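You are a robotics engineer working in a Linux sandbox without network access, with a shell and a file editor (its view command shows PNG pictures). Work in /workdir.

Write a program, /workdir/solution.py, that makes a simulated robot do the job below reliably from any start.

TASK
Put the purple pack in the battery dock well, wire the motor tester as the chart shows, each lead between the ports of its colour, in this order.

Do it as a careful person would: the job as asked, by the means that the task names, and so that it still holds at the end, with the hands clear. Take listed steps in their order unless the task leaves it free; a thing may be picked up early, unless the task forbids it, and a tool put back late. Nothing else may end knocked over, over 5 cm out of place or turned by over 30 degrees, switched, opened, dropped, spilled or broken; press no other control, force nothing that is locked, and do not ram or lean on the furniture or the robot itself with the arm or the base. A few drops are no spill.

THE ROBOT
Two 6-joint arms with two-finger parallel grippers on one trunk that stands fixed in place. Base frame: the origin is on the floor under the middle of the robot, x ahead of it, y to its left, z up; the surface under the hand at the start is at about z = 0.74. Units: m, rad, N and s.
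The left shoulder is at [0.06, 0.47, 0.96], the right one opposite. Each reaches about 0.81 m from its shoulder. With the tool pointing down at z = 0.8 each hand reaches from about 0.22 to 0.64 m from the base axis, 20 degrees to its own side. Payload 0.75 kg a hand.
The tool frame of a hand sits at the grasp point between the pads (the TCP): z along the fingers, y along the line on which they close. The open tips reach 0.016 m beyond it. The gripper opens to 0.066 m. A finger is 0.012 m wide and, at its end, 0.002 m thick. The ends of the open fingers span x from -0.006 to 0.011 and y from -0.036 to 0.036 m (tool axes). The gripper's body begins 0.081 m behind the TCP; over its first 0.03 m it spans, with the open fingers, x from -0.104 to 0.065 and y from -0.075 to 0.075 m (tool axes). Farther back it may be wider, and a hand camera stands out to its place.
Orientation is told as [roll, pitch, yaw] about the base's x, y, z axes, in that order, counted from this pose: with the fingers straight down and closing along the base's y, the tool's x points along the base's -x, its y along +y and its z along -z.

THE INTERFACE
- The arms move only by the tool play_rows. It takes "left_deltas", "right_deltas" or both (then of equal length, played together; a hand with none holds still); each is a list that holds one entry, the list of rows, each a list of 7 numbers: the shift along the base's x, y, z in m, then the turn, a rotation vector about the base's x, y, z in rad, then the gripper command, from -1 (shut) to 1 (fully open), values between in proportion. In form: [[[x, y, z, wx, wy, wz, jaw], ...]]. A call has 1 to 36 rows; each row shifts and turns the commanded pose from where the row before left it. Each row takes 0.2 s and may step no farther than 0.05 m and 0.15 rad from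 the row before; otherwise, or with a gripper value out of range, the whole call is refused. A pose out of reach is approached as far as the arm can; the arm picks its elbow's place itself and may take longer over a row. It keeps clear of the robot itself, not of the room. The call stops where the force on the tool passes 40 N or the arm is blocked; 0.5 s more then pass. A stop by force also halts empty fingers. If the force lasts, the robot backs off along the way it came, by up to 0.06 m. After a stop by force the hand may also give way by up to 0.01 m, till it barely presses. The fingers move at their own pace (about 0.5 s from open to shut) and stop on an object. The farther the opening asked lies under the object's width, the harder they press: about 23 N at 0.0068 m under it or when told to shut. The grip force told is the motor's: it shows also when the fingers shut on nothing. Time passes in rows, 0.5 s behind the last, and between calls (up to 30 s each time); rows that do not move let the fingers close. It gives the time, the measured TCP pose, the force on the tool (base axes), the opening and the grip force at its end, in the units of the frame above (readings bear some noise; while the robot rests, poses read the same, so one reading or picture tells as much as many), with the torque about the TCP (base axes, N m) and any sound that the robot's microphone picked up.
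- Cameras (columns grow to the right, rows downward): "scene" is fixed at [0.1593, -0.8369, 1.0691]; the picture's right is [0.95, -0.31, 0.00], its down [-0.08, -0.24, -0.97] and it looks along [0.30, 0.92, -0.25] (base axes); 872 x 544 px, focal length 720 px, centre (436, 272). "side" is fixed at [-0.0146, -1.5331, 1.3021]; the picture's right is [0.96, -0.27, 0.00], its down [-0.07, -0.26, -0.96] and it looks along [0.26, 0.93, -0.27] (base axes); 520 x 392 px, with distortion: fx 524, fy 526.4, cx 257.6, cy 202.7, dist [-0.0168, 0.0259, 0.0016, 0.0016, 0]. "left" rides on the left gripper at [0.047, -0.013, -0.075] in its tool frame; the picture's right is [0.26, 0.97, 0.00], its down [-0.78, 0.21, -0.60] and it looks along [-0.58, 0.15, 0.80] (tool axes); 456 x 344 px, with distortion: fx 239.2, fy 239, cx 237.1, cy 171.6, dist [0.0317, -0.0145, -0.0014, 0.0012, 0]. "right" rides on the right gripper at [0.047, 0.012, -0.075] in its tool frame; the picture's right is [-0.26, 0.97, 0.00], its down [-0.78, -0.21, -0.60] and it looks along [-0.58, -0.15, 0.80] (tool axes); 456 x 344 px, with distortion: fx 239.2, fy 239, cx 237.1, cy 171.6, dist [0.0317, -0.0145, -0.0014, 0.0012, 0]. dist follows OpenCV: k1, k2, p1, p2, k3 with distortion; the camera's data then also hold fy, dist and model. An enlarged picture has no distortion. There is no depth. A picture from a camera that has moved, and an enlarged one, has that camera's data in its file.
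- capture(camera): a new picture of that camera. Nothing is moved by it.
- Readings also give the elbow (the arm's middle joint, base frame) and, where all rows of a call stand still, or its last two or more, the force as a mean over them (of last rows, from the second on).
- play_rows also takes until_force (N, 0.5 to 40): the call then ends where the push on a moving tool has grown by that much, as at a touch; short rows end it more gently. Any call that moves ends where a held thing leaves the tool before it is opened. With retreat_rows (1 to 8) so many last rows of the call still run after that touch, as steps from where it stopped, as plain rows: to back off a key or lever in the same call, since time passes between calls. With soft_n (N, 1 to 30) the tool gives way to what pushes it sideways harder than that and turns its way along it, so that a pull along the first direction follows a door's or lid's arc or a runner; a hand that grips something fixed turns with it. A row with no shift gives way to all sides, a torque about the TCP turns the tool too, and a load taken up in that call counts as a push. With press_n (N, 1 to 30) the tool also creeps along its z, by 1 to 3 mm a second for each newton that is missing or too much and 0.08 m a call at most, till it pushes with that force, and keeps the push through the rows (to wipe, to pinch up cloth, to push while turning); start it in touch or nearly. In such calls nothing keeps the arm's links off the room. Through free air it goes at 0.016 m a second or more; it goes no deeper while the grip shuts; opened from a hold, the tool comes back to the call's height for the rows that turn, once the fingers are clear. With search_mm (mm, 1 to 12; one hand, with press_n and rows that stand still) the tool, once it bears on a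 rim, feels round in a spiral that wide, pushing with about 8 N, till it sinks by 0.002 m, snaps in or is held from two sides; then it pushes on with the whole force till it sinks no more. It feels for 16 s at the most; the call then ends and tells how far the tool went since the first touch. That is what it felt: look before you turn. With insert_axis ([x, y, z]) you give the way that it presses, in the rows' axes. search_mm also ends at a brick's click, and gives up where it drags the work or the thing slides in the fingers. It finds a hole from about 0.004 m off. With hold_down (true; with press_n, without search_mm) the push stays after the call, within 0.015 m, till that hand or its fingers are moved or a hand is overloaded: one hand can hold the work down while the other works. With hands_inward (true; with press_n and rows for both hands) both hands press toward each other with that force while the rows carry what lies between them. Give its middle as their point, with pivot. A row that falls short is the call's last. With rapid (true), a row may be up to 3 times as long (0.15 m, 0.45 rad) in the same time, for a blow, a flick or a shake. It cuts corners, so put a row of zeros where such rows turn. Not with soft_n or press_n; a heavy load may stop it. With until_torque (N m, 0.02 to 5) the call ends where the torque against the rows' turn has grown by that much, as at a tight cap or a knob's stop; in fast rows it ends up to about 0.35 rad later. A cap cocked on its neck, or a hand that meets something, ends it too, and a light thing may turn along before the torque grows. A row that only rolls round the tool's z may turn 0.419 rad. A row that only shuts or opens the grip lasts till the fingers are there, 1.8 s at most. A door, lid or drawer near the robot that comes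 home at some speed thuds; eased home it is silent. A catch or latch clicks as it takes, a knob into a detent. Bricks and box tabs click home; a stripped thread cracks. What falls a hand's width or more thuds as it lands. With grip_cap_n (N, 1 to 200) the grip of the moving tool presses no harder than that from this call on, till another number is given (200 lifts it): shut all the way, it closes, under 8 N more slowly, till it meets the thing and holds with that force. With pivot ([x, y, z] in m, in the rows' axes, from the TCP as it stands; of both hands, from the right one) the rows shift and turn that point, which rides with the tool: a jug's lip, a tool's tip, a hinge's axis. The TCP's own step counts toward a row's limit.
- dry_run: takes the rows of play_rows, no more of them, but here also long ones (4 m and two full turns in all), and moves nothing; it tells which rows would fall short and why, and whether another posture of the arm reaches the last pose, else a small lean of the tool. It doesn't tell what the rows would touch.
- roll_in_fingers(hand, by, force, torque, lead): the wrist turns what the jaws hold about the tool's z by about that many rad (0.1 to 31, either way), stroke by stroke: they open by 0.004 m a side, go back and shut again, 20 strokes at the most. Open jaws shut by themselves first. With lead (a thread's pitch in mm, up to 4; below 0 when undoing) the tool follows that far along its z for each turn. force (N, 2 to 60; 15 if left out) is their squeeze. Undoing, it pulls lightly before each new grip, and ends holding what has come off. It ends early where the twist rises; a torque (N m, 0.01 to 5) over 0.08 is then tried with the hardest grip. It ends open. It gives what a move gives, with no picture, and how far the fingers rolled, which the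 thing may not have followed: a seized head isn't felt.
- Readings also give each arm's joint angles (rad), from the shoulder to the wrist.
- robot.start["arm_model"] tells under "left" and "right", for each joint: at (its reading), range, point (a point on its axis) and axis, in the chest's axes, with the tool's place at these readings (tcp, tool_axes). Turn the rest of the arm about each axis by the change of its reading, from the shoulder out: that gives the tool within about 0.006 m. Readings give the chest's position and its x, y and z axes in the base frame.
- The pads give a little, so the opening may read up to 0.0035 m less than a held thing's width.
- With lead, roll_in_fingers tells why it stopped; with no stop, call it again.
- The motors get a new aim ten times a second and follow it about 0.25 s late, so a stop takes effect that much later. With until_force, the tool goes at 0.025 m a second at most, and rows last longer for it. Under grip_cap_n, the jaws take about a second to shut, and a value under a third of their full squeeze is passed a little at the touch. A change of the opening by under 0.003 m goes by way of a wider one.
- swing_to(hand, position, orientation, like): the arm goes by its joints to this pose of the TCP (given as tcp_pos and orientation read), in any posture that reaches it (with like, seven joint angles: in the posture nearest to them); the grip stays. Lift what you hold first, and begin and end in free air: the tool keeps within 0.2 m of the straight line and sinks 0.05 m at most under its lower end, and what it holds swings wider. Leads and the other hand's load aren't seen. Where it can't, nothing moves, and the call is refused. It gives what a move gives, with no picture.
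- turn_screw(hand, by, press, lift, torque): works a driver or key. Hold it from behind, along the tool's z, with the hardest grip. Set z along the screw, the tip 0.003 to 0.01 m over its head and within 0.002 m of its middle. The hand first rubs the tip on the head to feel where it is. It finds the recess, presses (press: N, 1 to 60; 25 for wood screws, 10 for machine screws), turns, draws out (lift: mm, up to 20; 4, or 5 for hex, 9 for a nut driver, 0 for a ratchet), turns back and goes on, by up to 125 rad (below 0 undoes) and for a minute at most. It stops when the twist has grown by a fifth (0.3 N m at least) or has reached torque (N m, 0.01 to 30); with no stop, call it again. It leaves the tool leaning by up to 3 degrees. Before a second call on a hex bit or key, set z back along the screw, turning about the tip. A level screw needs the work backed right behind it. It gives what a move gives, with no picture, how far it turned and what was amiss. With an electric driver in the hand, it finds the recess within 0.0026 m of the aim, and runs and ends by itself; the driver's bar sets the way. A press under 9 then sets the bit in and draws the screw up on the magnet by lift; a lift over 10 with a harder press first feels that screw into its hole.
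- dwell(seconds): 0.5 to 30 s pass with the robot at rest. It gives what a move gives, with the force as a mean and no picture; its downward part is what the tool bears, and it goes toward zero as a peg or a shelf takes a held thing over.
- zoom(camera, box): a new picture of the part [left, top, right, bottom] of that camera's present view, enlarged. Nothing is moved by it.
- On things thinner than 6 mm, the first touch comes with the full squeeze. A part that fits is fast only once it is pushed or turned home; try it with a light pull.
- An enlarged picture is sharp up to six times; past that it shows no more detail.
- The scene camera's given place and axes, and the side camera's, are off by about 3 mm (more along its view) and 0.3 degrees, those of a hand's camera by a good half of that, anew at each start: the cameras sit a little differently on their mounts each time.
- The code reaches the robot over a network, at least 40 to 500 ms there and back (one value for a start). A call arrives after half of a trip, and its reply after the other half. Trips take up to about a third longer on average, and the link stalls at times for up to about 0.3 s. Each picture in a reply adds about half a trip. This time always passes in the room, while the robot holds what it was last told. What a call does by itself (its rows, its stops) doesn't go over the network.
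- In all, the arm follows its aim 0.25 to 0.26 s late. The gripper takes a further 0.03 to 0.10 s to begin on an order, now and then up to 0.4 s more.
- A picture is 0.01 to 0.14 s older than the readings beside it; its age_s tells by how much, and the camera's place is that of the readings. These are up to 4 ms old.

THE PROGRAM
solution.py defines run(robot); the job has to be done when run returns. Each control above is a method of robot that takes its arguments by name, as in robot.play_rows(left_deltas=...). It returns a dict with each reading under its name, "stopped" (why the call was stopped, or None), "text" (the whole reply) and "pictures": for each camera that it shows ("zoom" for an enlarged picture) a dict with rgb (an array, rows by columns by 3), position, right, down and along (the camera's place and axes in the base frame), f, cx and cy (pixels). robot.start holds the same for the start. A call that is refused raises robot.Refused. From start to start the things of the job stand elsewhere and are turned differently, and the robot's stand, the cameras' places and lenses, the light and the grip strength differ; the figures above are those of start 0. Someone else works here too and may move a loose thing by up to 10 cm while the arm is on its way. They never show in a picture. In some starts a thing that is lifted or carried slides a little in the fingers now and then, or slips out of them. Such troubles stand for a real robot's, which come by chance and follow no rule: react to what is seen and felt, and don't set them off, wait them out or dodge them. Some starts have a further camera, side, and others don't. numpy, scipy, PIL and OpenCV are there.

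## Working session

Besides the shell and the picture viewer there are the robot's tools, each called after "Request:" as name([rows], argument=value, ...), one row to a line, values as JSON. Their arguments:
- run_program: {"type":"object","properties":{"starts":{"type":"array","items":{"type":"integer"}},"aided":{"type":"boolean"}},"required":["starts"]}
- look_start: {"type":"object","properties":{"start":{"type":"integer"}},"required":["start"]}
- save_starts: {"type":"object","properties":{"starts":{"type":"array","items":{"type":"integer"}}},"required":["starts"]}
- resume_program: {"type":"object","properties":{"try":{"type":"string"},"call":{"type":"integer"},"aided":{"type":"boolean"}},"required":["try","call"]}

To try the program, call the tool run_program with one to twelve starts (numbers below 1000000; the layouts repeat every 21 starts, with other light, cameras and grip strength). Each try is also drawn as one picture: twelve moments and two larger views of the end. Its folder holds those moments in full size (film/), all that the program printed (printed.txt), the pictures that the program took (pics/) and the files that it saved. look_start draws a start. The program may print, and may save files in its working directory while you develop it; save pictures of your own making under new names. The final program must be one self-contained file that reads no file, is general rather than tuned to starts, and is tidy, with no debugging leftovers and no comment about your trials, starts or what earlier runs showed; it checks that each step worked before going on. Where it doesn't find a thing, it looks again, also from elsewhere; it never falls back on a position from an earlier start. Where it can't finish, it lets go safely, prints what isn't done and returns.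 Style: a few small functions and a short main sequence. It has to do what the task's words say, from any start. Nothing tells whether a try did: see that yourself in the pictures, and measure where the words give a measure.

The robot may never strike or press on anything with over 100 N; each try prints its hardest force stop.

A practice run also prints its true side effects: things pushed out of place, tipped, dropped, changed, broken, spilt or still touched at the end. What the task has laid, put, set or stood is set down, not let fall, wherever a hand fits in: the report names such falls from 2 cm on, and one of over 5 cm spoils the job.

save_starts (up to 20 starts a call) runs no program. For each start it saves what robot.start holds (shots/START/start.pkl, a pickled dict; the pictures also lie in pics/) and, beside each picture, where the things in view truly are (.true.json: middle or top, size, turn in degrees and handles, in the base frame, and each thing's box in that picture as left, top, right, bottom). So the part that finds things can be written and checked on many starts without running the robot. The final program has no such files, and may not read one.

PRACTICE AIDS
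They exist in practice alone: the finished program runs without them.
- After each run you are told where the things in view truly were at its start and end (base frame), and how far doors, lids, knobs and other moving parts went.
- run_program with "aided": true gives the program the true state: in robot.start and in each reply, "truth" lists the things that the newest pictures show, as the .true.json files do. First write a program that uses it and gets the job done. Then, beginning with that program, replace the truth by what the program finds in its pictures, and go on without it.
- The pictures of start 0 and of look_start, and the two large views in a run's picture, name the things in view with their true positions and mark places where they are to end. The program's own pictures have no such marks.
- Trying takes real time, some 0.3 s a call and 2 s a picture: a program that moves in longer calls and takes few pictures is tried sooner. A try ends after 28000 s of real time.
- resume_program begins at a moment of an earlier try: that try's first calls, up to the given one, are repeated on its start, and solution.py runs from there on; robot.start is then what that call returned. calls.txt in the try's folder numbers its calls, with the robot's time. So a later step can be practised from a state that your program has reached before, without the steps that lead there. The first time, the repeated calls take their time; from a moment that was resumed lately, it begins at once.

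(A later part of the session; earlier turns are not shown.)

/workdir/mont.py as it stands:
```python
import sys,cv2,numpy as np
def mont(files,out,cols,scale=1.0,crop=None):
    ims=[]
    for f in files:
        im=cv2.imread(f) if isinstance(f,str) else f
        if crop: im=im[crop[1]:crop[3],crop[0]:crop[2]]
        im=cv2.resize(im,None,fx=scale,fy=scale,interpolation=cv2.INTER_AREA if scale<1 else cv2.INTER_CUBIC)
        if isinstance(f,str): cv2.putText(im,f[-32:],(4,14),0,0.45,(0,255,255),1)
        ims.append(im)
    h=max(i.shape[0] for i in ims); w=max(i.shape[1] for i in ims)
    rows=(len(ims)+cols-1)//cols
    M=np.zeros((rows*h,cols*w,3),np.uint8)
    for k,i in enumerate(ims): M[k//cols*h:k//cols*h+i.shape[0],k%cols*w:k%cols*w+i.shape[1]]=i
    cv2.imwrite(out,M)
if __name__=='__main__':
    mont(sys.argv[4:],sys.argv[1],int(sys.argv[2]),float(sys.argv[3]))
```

View /workdir/v/a.png

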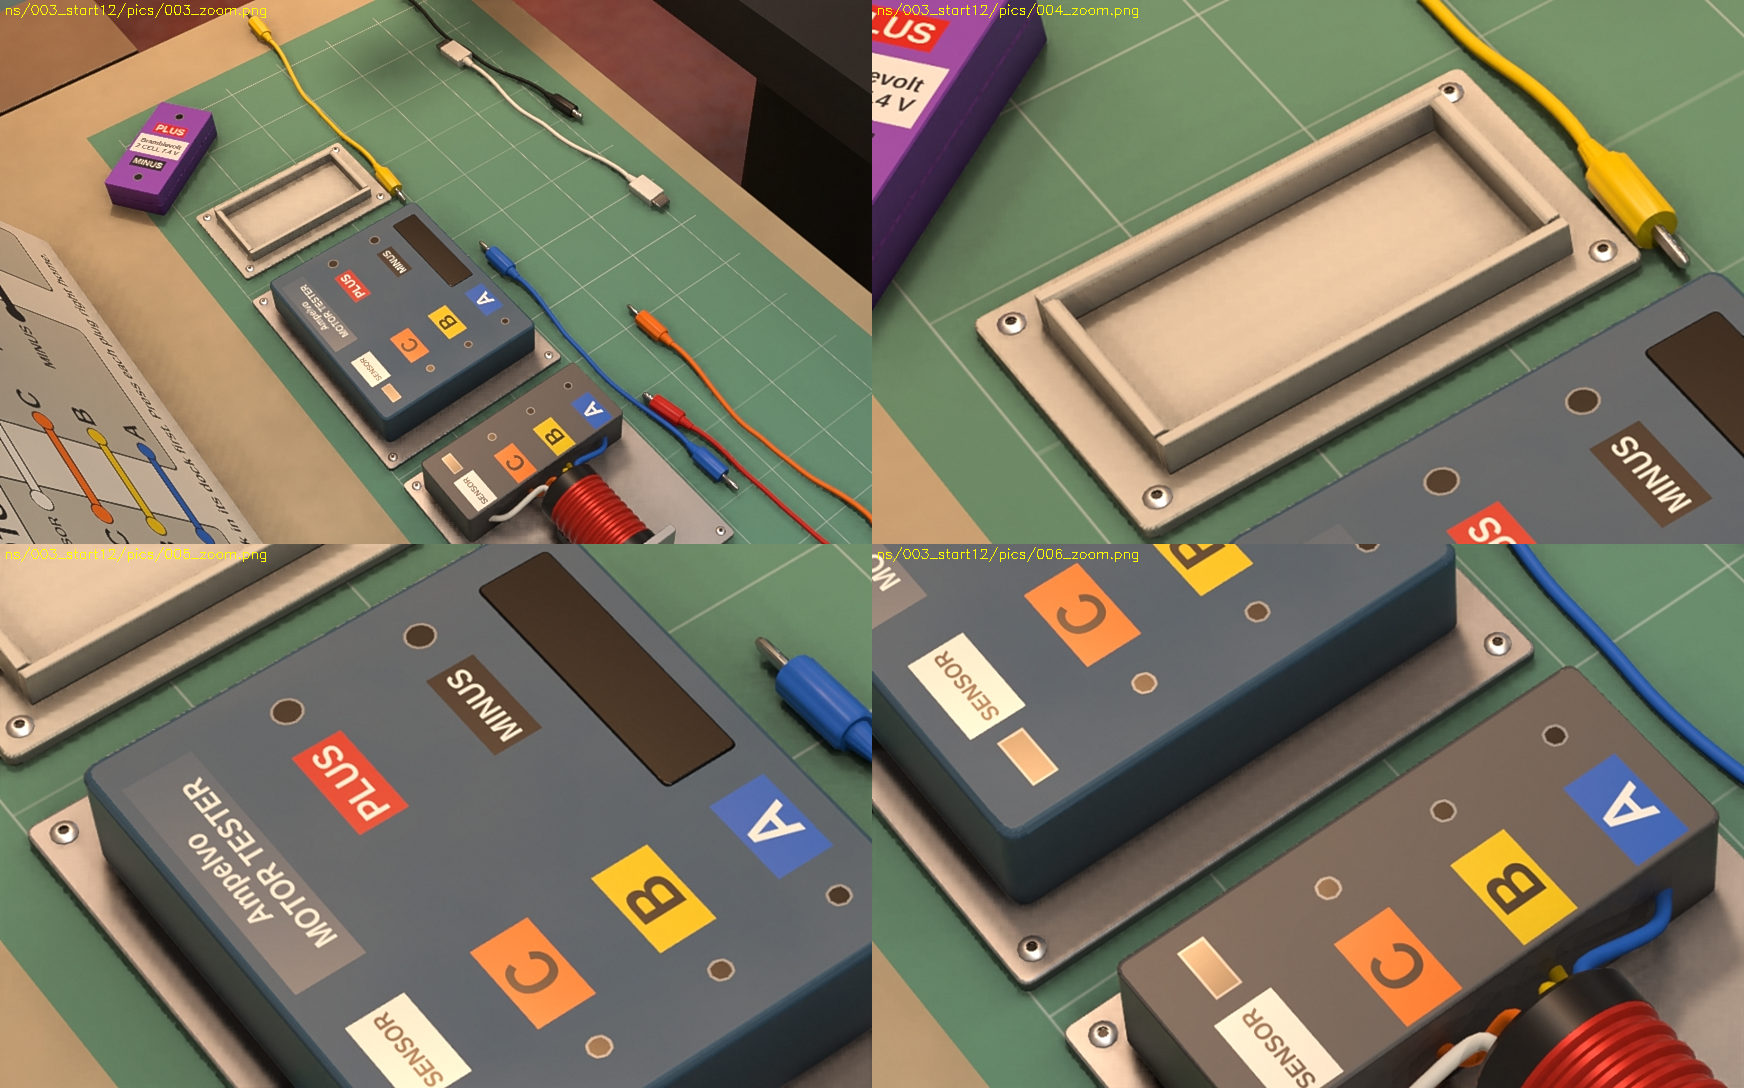

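View /workdir/v/b.png

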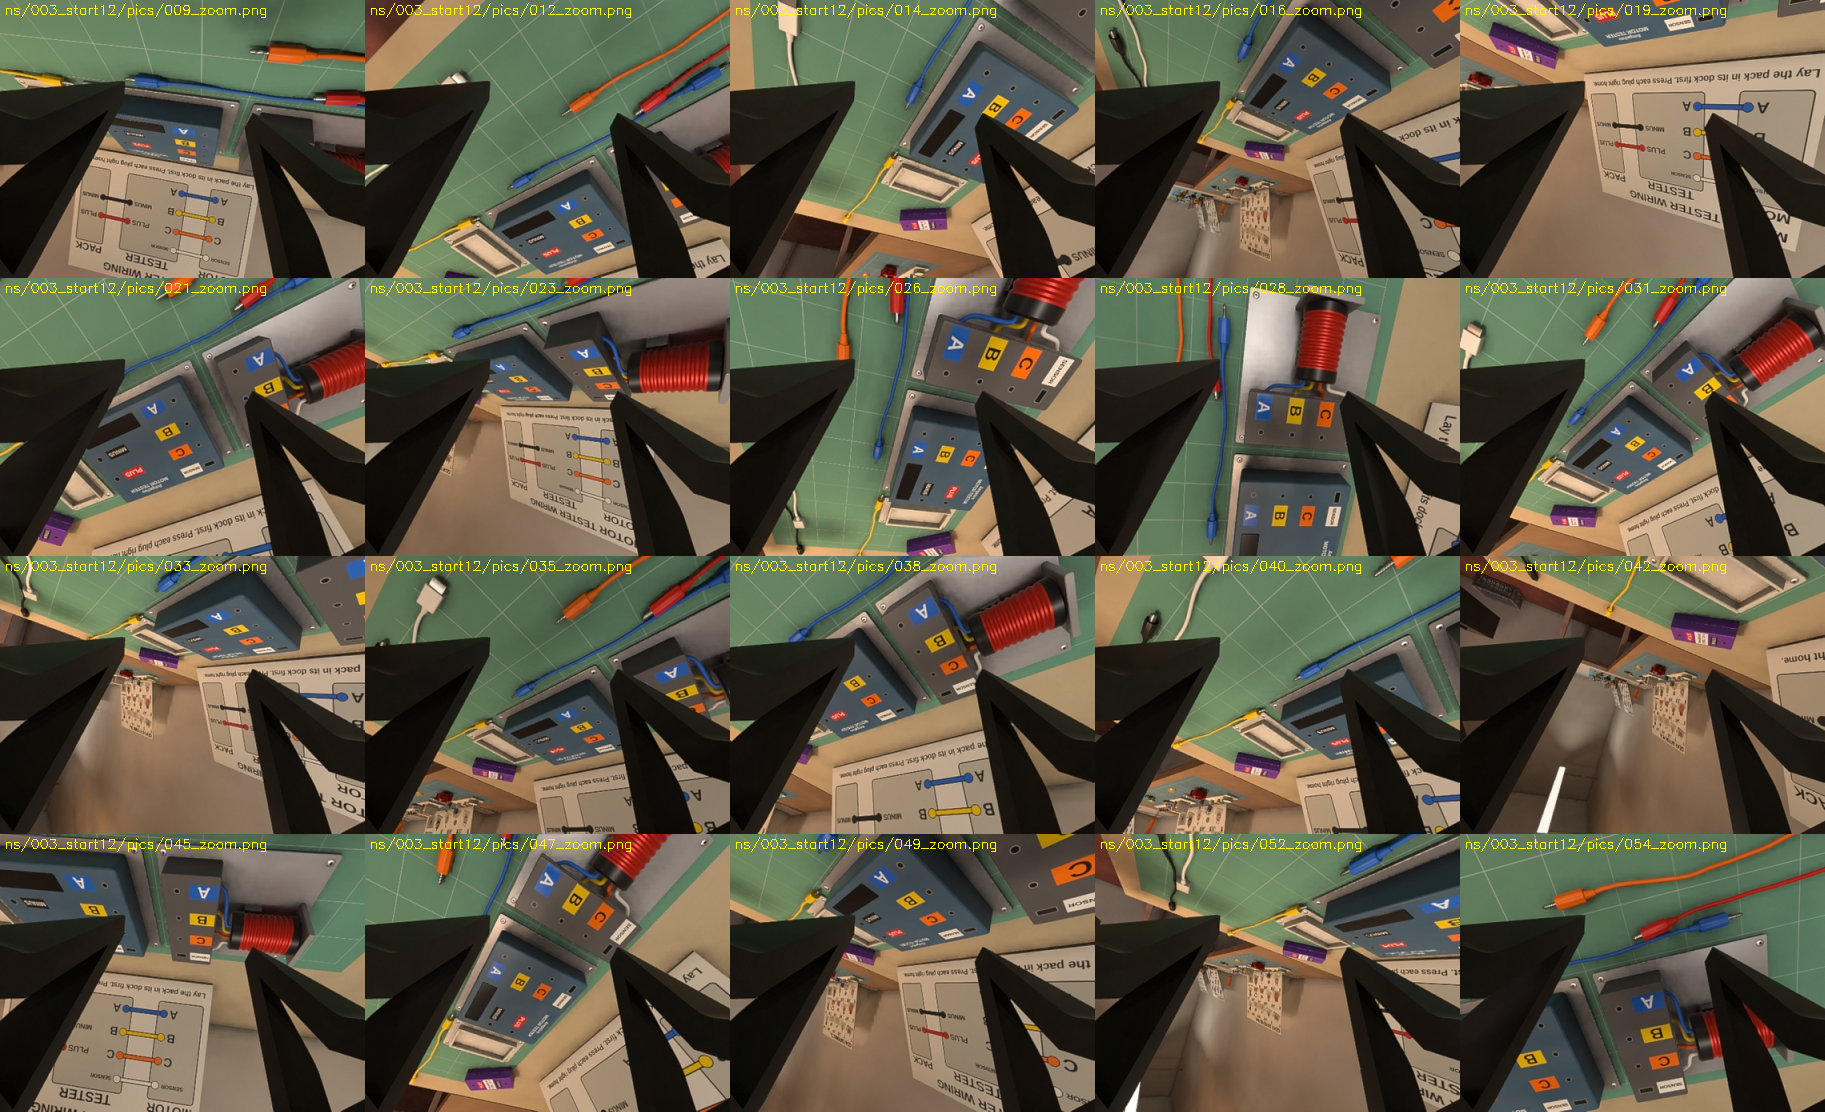

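```bash
cd /workdir; cat > dev/ut.py <<'E'
import json,cv2,numpy as np,pickle,glob,os,sys
sys.path.insert(0,'/workdir')
from mont import mont
from scipy.spatial.transform import Rotation as Rot
np.set_printoptions(precision=4,suppress=True,linewidth=170)
def load(f):
    j=json.load(open(f[:-4]+'.json')); j={k:(np.array(v) if isinstance(v,list) else v) for k,v in j.items()}
    j['rgb']=cv2.imread(f)[:,:,::-1].copy(); return j
def proj(c,P):
    d=np.asarray(P)-c['position']; z=d@c['along']
    return np.stack([c['cx']+c['f']*(d@c['right'])/z,c['cy']+c['f']*(d@c['down'])/z],-1)
def rect(c,o,x0,x1,y0,y1,z,res,ticks=0.01):
    xs=np.arange(x1,x0,-res); ys=np.arange(y1,y0,-res)
    P=np.stack(np.broadcast_arrays(xs[:,None]+o[0],ys[None]+o[1],z),-1)
    uv=proj(c,P).astype(np.float32)-0.5
    im=cv2.remap(c['rgb'][:,:,::-1].copy(),uv[...,0],uv[...,1],cv2.INTER_CUBIC)
    if ticks:
        for x in np.arange(np.ceil(x0/ticks)*ticks,x1,ticks):
            r=int(round((x1-x)/res)); cv2.putText(im,'%d'%round(x*1000),(0,r+4),0,0.4,(0,255,255),1)
            for y in np.arange(np.ceil(y0/ticks)*ticks,y1,ticks): cv2.circle(im,(int(round((y1-y)/res)),r),1,(255,255,0),-1)
        for y in np.arange(np.ceil(y0/ticks)*ticks,y1,ticks):
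            cv2.putText(im,'%d'%round(y*1000),(int((y1-y)/res)-10,12),0,0.4,(0,255,255),1)
    return im
E
cat > /tmp/a.py <<'E'
import sys; sys.path.insert(0,'/workdir/dev')
from ut import *
c=load('runs/003_start8/pics/003_zoom.png'); a=rect(c,(0.542,-0.002),-0.32,0.15,-0.25,0.6,0.74,0.0006,0.05)
c=load('runs/003_start12/pics/003_zoom.png'); b=rect(c,(0.542,-0.102),-0.32,0.15,-0.25,0.6,0.74,0.0006,0.05)
cv2.imwrite('v/a.png',np.vstack([a,b]))
E
python3 /tmp/a.py;  P=runs/003_start8/pics; python3 mont.py v/b.png 2 1.0 $P/00{3,4,5,6}_zoom.png
```

```text
Traceback (most recent call last):
  File "/tmp/a.py", line 3, in <module>
    c=load('runs/003_start8/pics/003_zoom.png'); a=rect(c,(0.542,-0.002),-0.32,0.15,-0.25,0.6,0.74,0.0006,0.05)
  File "/workdir/dev/ut.py", line 7, in load
    j=json.load(open(f[:-4]+'.json')); j={k:(np.array(v) if isinstance(v,list) else v) for k,v in j.items()}
                ~~~~^^^^^^^^^^^^^^^^
FileNotFoundError: [Errno 2] No such file or directory: 'runs/003_start8/pics/003_zoom.json'
[ WARN:0@0.022] global loadsave.cpp:275 findDecoder imread_('runs/003_start8/pics/003_zoom.png'): can't open/read file: check file path/integrity
Traceback (most recent call last):
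  File "/workdir/mont.py", line 16, in <module>
    mont(sys.argv[4:],sys.argv[1],int(sys.argv[2]),float(sys.argv[3]))
    ~~~~^^^^^^^^^^^^^^^^^^^^^^^^^^^^^^^^^^^^^^^^^^^^^^^^^^^^^^^^^^^^^^
  File "/workdir/mont.py", line 7, in mont
    im=cv2.resize(im,None,fx=scale,fy=scale,interpolation=cv2.INTER_AREA if scale<1 else cv2.INTER_CUBIC)
cv2.error: OpenCV(4.12.0) /io/opencv/modules/imgproc/src/resize.cpp:4208: error: (-215:Assertion failed) !ssize.empty() in function 'resize'
```

View /workdir/v/a.png

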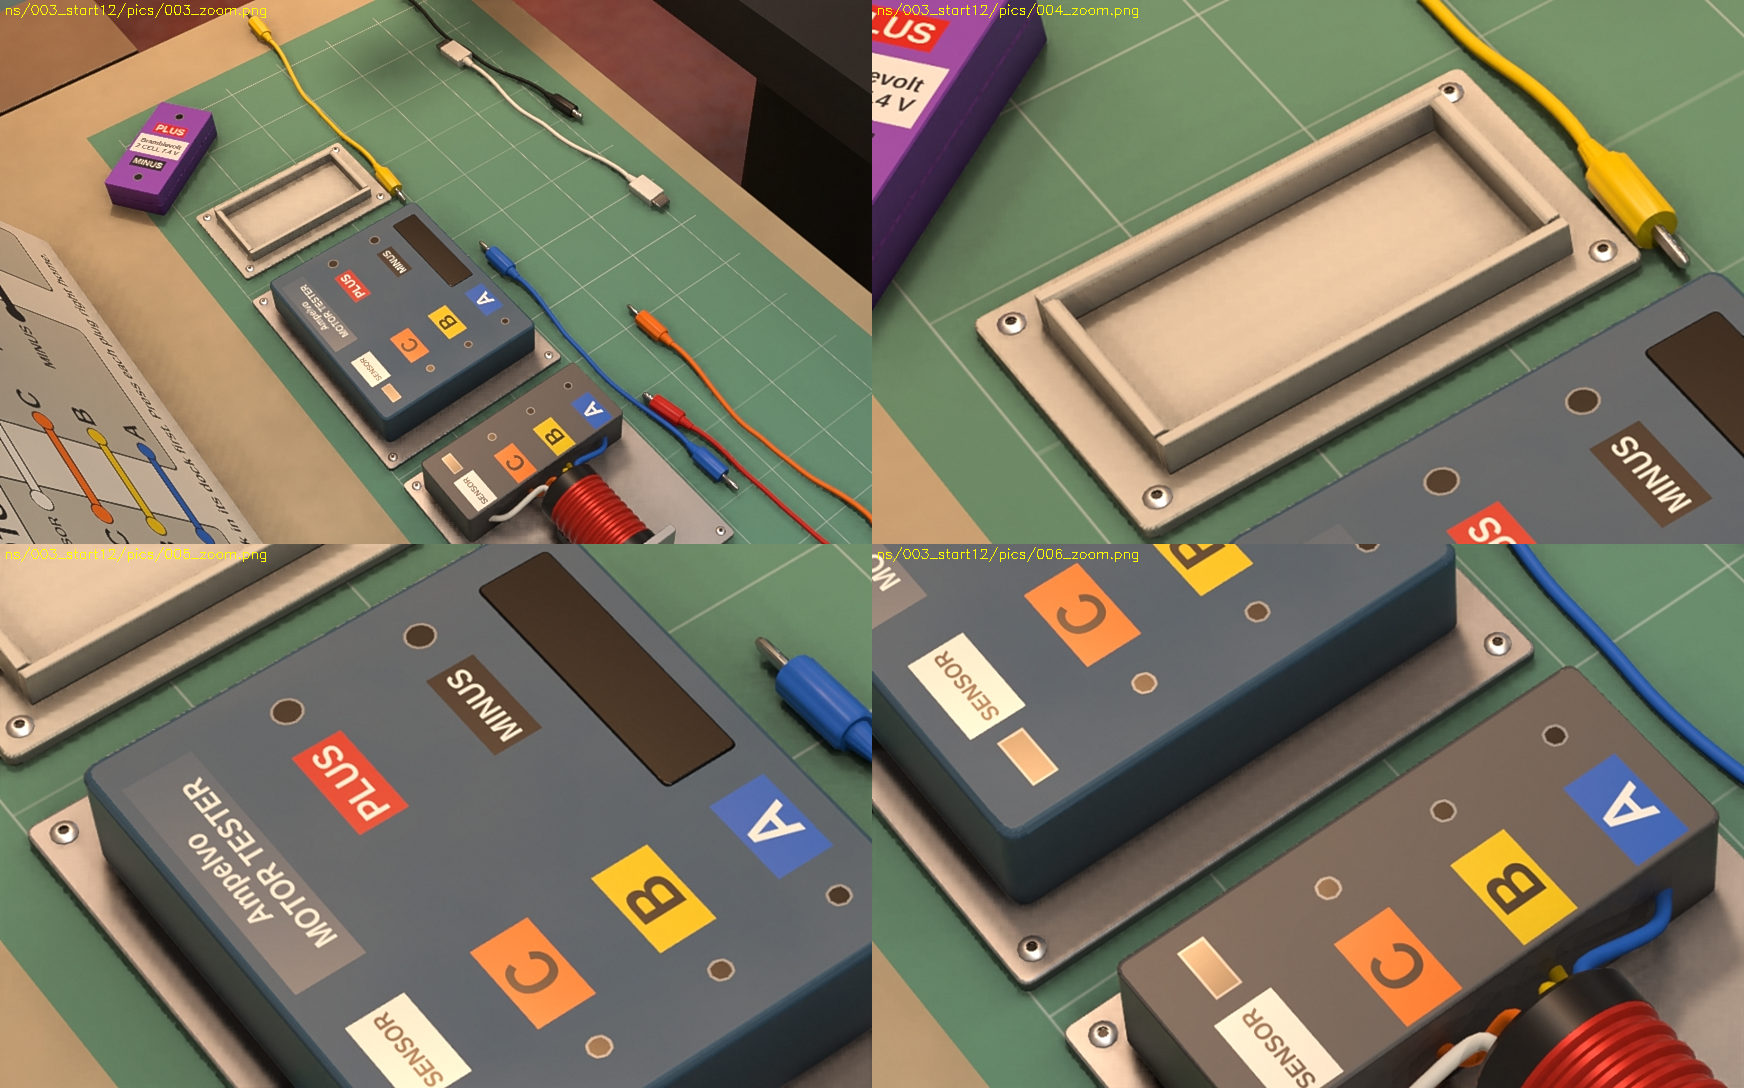

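View /workdir/v/b.png

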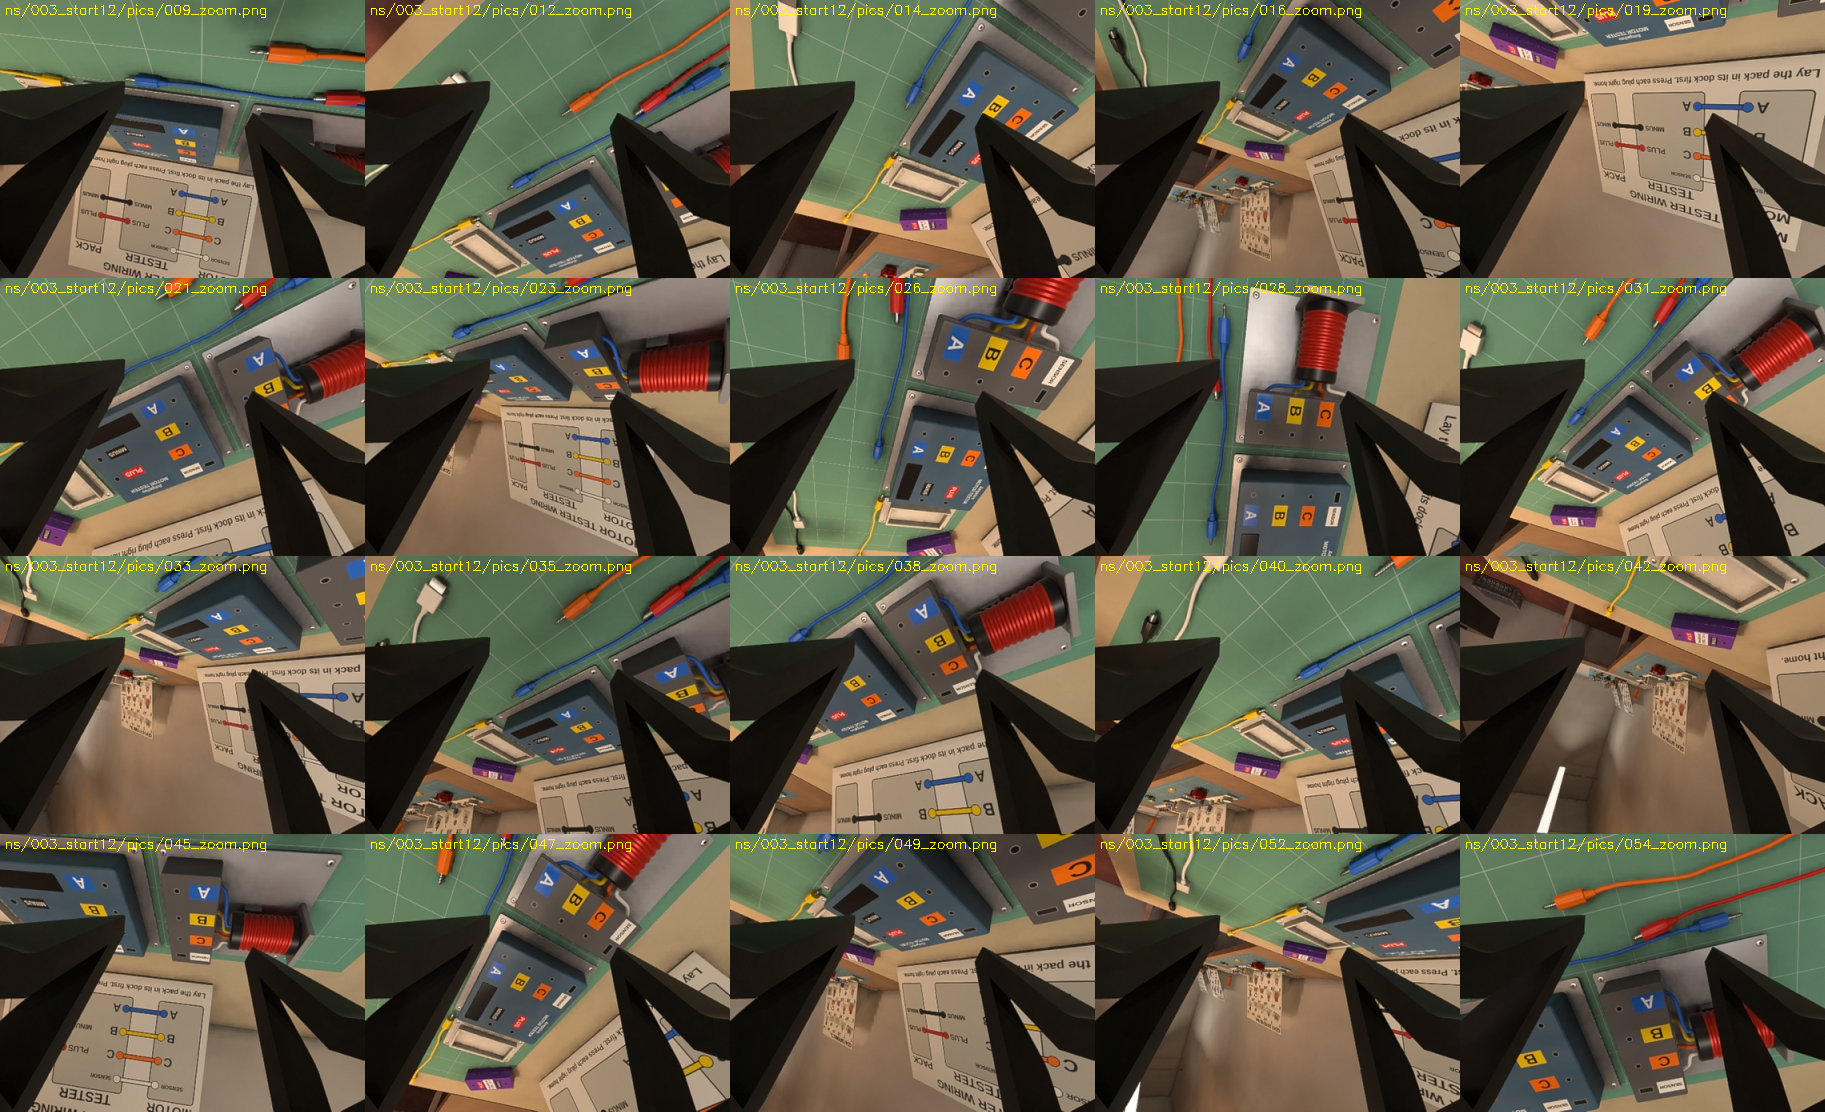

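```bash
cd /workdir; ls runs/003_start8/pics | grep png | head -12 | tr '\n' ' '; head -12 runs/003_start8/calls.txt | tr '\n' ';'; sed -i 's#003_start8/pics/003#003_start8/pics/004#' /tmp/a.py; rm v/*.png; python3 /tmp/a.py; ls v
```

```text
000_left.png 000_right.png 000_scene.png 000_side.png 004_zoom.png 005_zoom.png 006_zoom.png 007_zoom.png 009_zoom.png 012_zoom.png 014_zoom.png 016_zoom.png 1 2.1 s play_rows;2 5.2 s play_rows;3 5.3 s zoom;4 5.6 s zoom;5 5.8 s zoom;6 6.1 s zoom;7 9.6 s play_rows;8 9.8 s zoom;9 10.8 s play_rows;10 11.0 s zoom;11 12.7 s play_rows;12 13.0 s zoom;a.png
```

View /workdir/v/a.png

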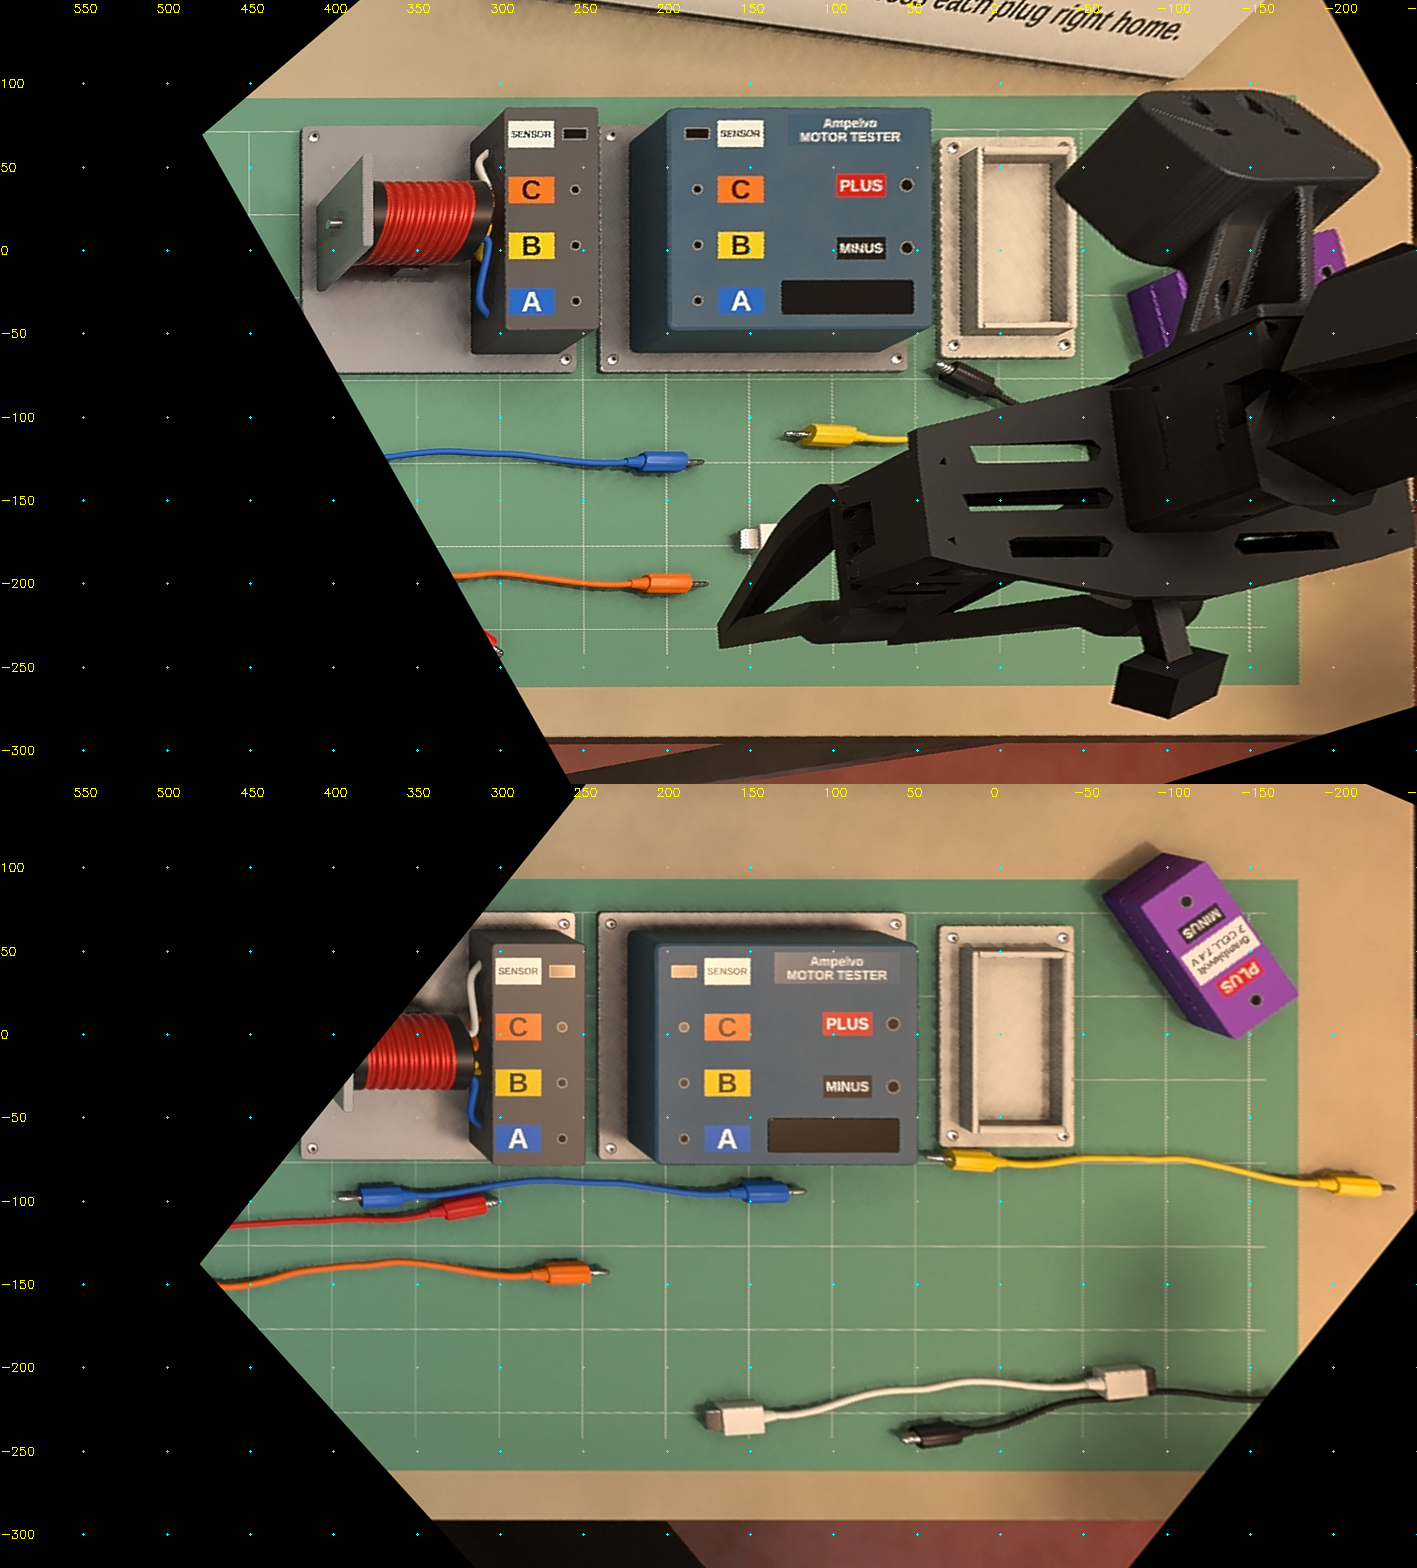

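```bash
cd /workdir; cat > /tmp/a.py <<'E'
import sys; sys.path.insert(0,'/workdir/dev')
from ut import *
o=(0.542,-0.002)
a=np.maximum(rect(load('runs/003_start8/pics/006_zoom.png'),o,-0.08,0.08,0.06,0.33,0.774,0.0002),rect(load('runs/003_start8/pics/007_zoom.png'),o,-0.08,0.08,0.06,0.33,0.774,0.0002))
b=rect(load('runs/003_start8/pics/005_zoom.png'),o,-0.08,0.08,-0.06,0.06,0.744,0.0002)
cv2.imwrite('v/a.png',np.hstack([a,b[:a.shape[0]]]))
E
python3 /tmp/a.py
```

```text
(no output)
```

View /workdir/v/a.png

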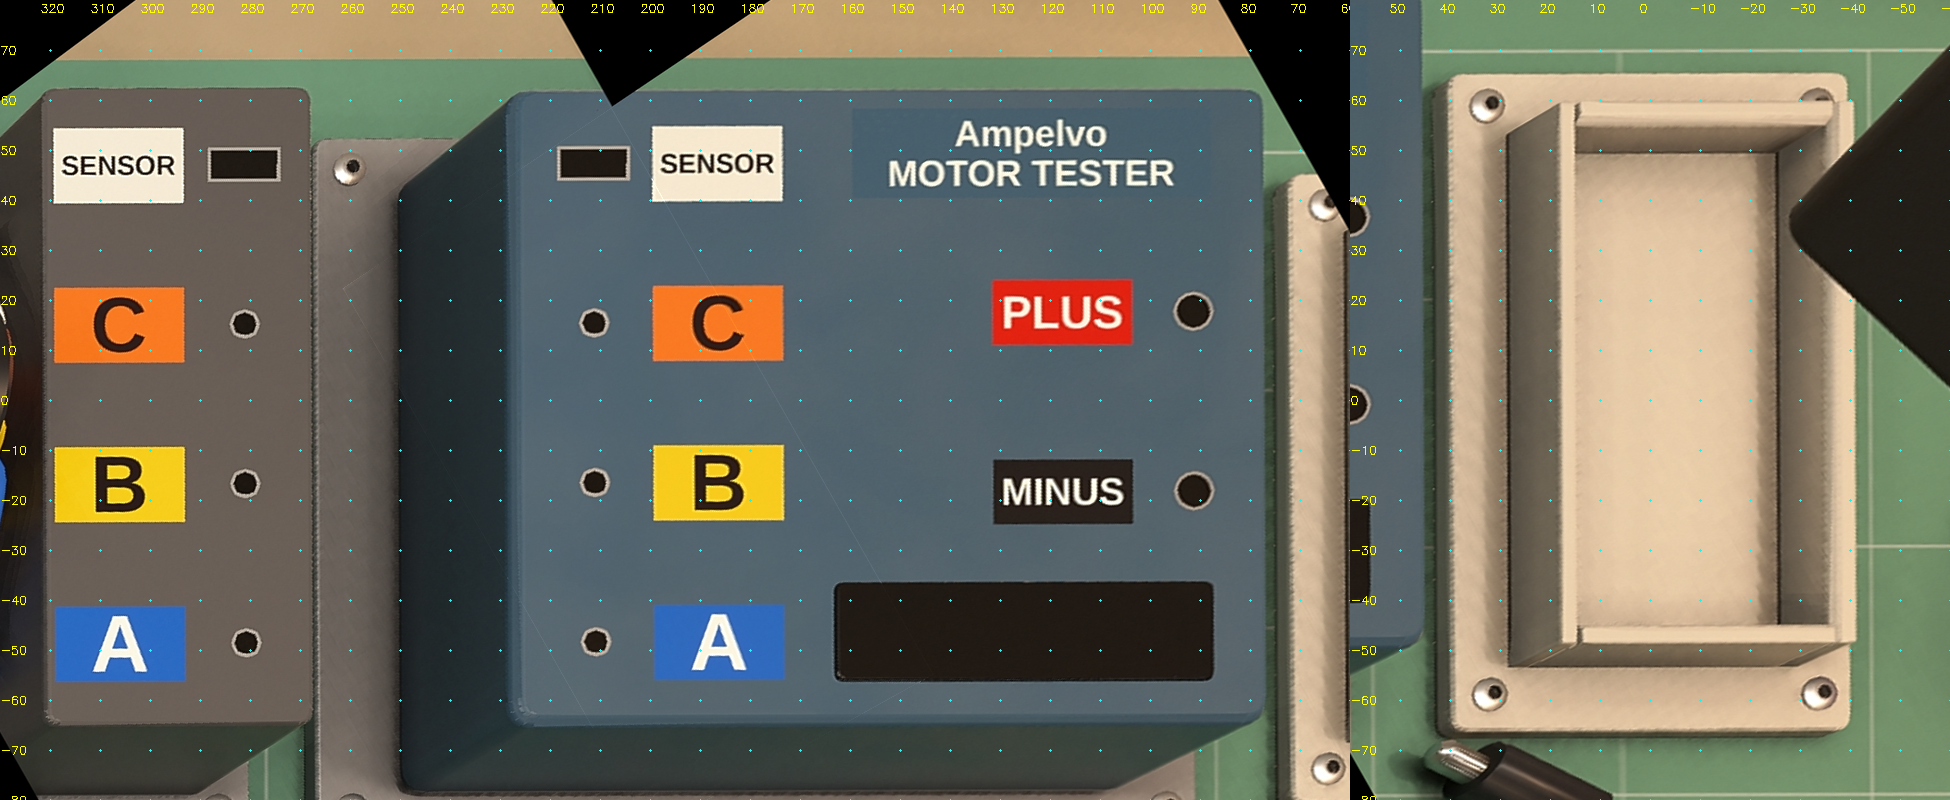

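```bash
cd /workdir; cat > /tmp/a.py <<'E'
import sys; sys.path.insert(0,'/workdir/dev')
from ut import *
# colours (log rgb) of bench parts over several cameras
pts={'mat':(-100,175,0),'mat2':(-150,275,0),'table':(-277,175,0),'tester':(0,150,34),'motor':(0,281,34),'A':(-48,176.5,34),'B':(-16,176.5,34),'C':(16,176.5,34),'S':(53,186,34),'plus':(23,117,34),'minus':(-23,117,34),'disp':(-46,120,34),'plate':(-50,360,4),'tplate':(0,243,4),'dock':(0,0,4),'dplate':(-59,0,4)}
docks={s:json.load(open(f'shots/{s}/pics/000_scene.true.json'))['things'][1]['top'] for s in range(20)}
for k,p in pts.items():
    out=[]
    for s in (3,4,7,8,10,12,19):
        c=load(f'shots/{s}/pics/000_scene.png'); u,v=proj(c,np.array([docks[s][0],docks[s][1],0.74])+np.array(p)/1000)
        out.append(tuple(int(x) for x in c['rgb'][int(v),int(u)]))
    print(k,out)
for s in range(20):
    c=load(f'shots/{s}/pics/000_scene.png')
    if s in(4,7,10):
        cv2.imwrite(f'v/r{s}.png',rect(c,docks[s],-0.3,0.15,-0.3,0.7,0.74,0.001,0.05))
mont([f'v/r{s}.png' for s in (4,7,10)],'v/a.png',1)
E
python3 /tmp/a.py
```

```text
mat [(100, 79, 7), (105, 129, 98), (101, 125, 92), (76, 100, 75), (67, 87, 67), (94, 122, 102), (117, 152, 124)]
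mat2 [(107, 137, 105), (177, 112, 65), (137, 166, 125), (106, 142, 111), (97, 129, 100), (123, 115, 83), (92, 122, 92)]
table [(180, 141, 101), (220, 170, 124), (255, 217, 157), (194, 160, 117), (201, 163, 120), (178, 144, 103), (192, 157, 109)]
tester [(87, 98, 105), (82, 89, 95), (138, 153, 154), (76, 91, 98), (88, 100, 108), (117, 120, 121), (114, 121, 122)]
motor [(109, 96, 87), (118, 99, 90), (177, 156, 135), (101, 90, 82), (108, 94, 86), (151, 127, 110), (135, 116, 99)]
A [(75, 89, 104), (205, 204, 233), (134, 155, 168), (44, 90, 159), (62, 107, 179), (71, 106, 179), (88, 111, 142)]
B [(81, 85, 78), (152, 104, 0), (138, 148, 137), (237, 192, 39), (232, 193, 49), (253, 216, 73), (164, 152, 100)]
C [(97, 84, 82), (182, 62, 0), (149, 148, 144), (243, 114, 27), (234, 125, 51), (255, 166, 94), (203, 145, 111)]
S [(133, 111, 89), (178, 151, 128), (255, 255, 253), (255, 243, 220), (199, 200, 195), (255, 255, 242), (251, 238, 210)]
plus [(178, 72, 50), (255, 151, 132), (213, 98, 90), (177, 53, 49), (129, 85, 87), (235, 105, 81), (255, 178, 162)]
minus [(87, 97, 104), (88, 93, 98), (48, 45, 40), (22, 20, 19), (140, 122, 109), (98, 80, 68), (111, 118, 117)]
disp [(38, 30, 25), (36, 24, 17), (43, 31, 24), (30, 23, 17), (48, 36, 27), (77, 57, 41), (53, 40, 28)]
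plate [(83, 81, 70), (165, 145, 137), (255, 238, 209), (150, 138, 129), (146, 135, 127), (210, 185, 170), (192, 172, 153)]
tplate [(82, 85, 75), (238, 205, 91), (171, 154, 135), (111, 104, 97), (109, 96, 87), (113, 110, 100), (135, 118, 104)]
dock [(246, 205, 169), (254, 239, 206), (255, 255, 233), (228, 202, 168), (237, 216, 180), (255, 232, 191), (254, 228, 184)]
dplate [(237, 199, 164), (255, 220, 181), (247, 244, 212), (196, 168, 138), (224, 191, 156), (240, 206, 167), (147, 150, 107)]
```

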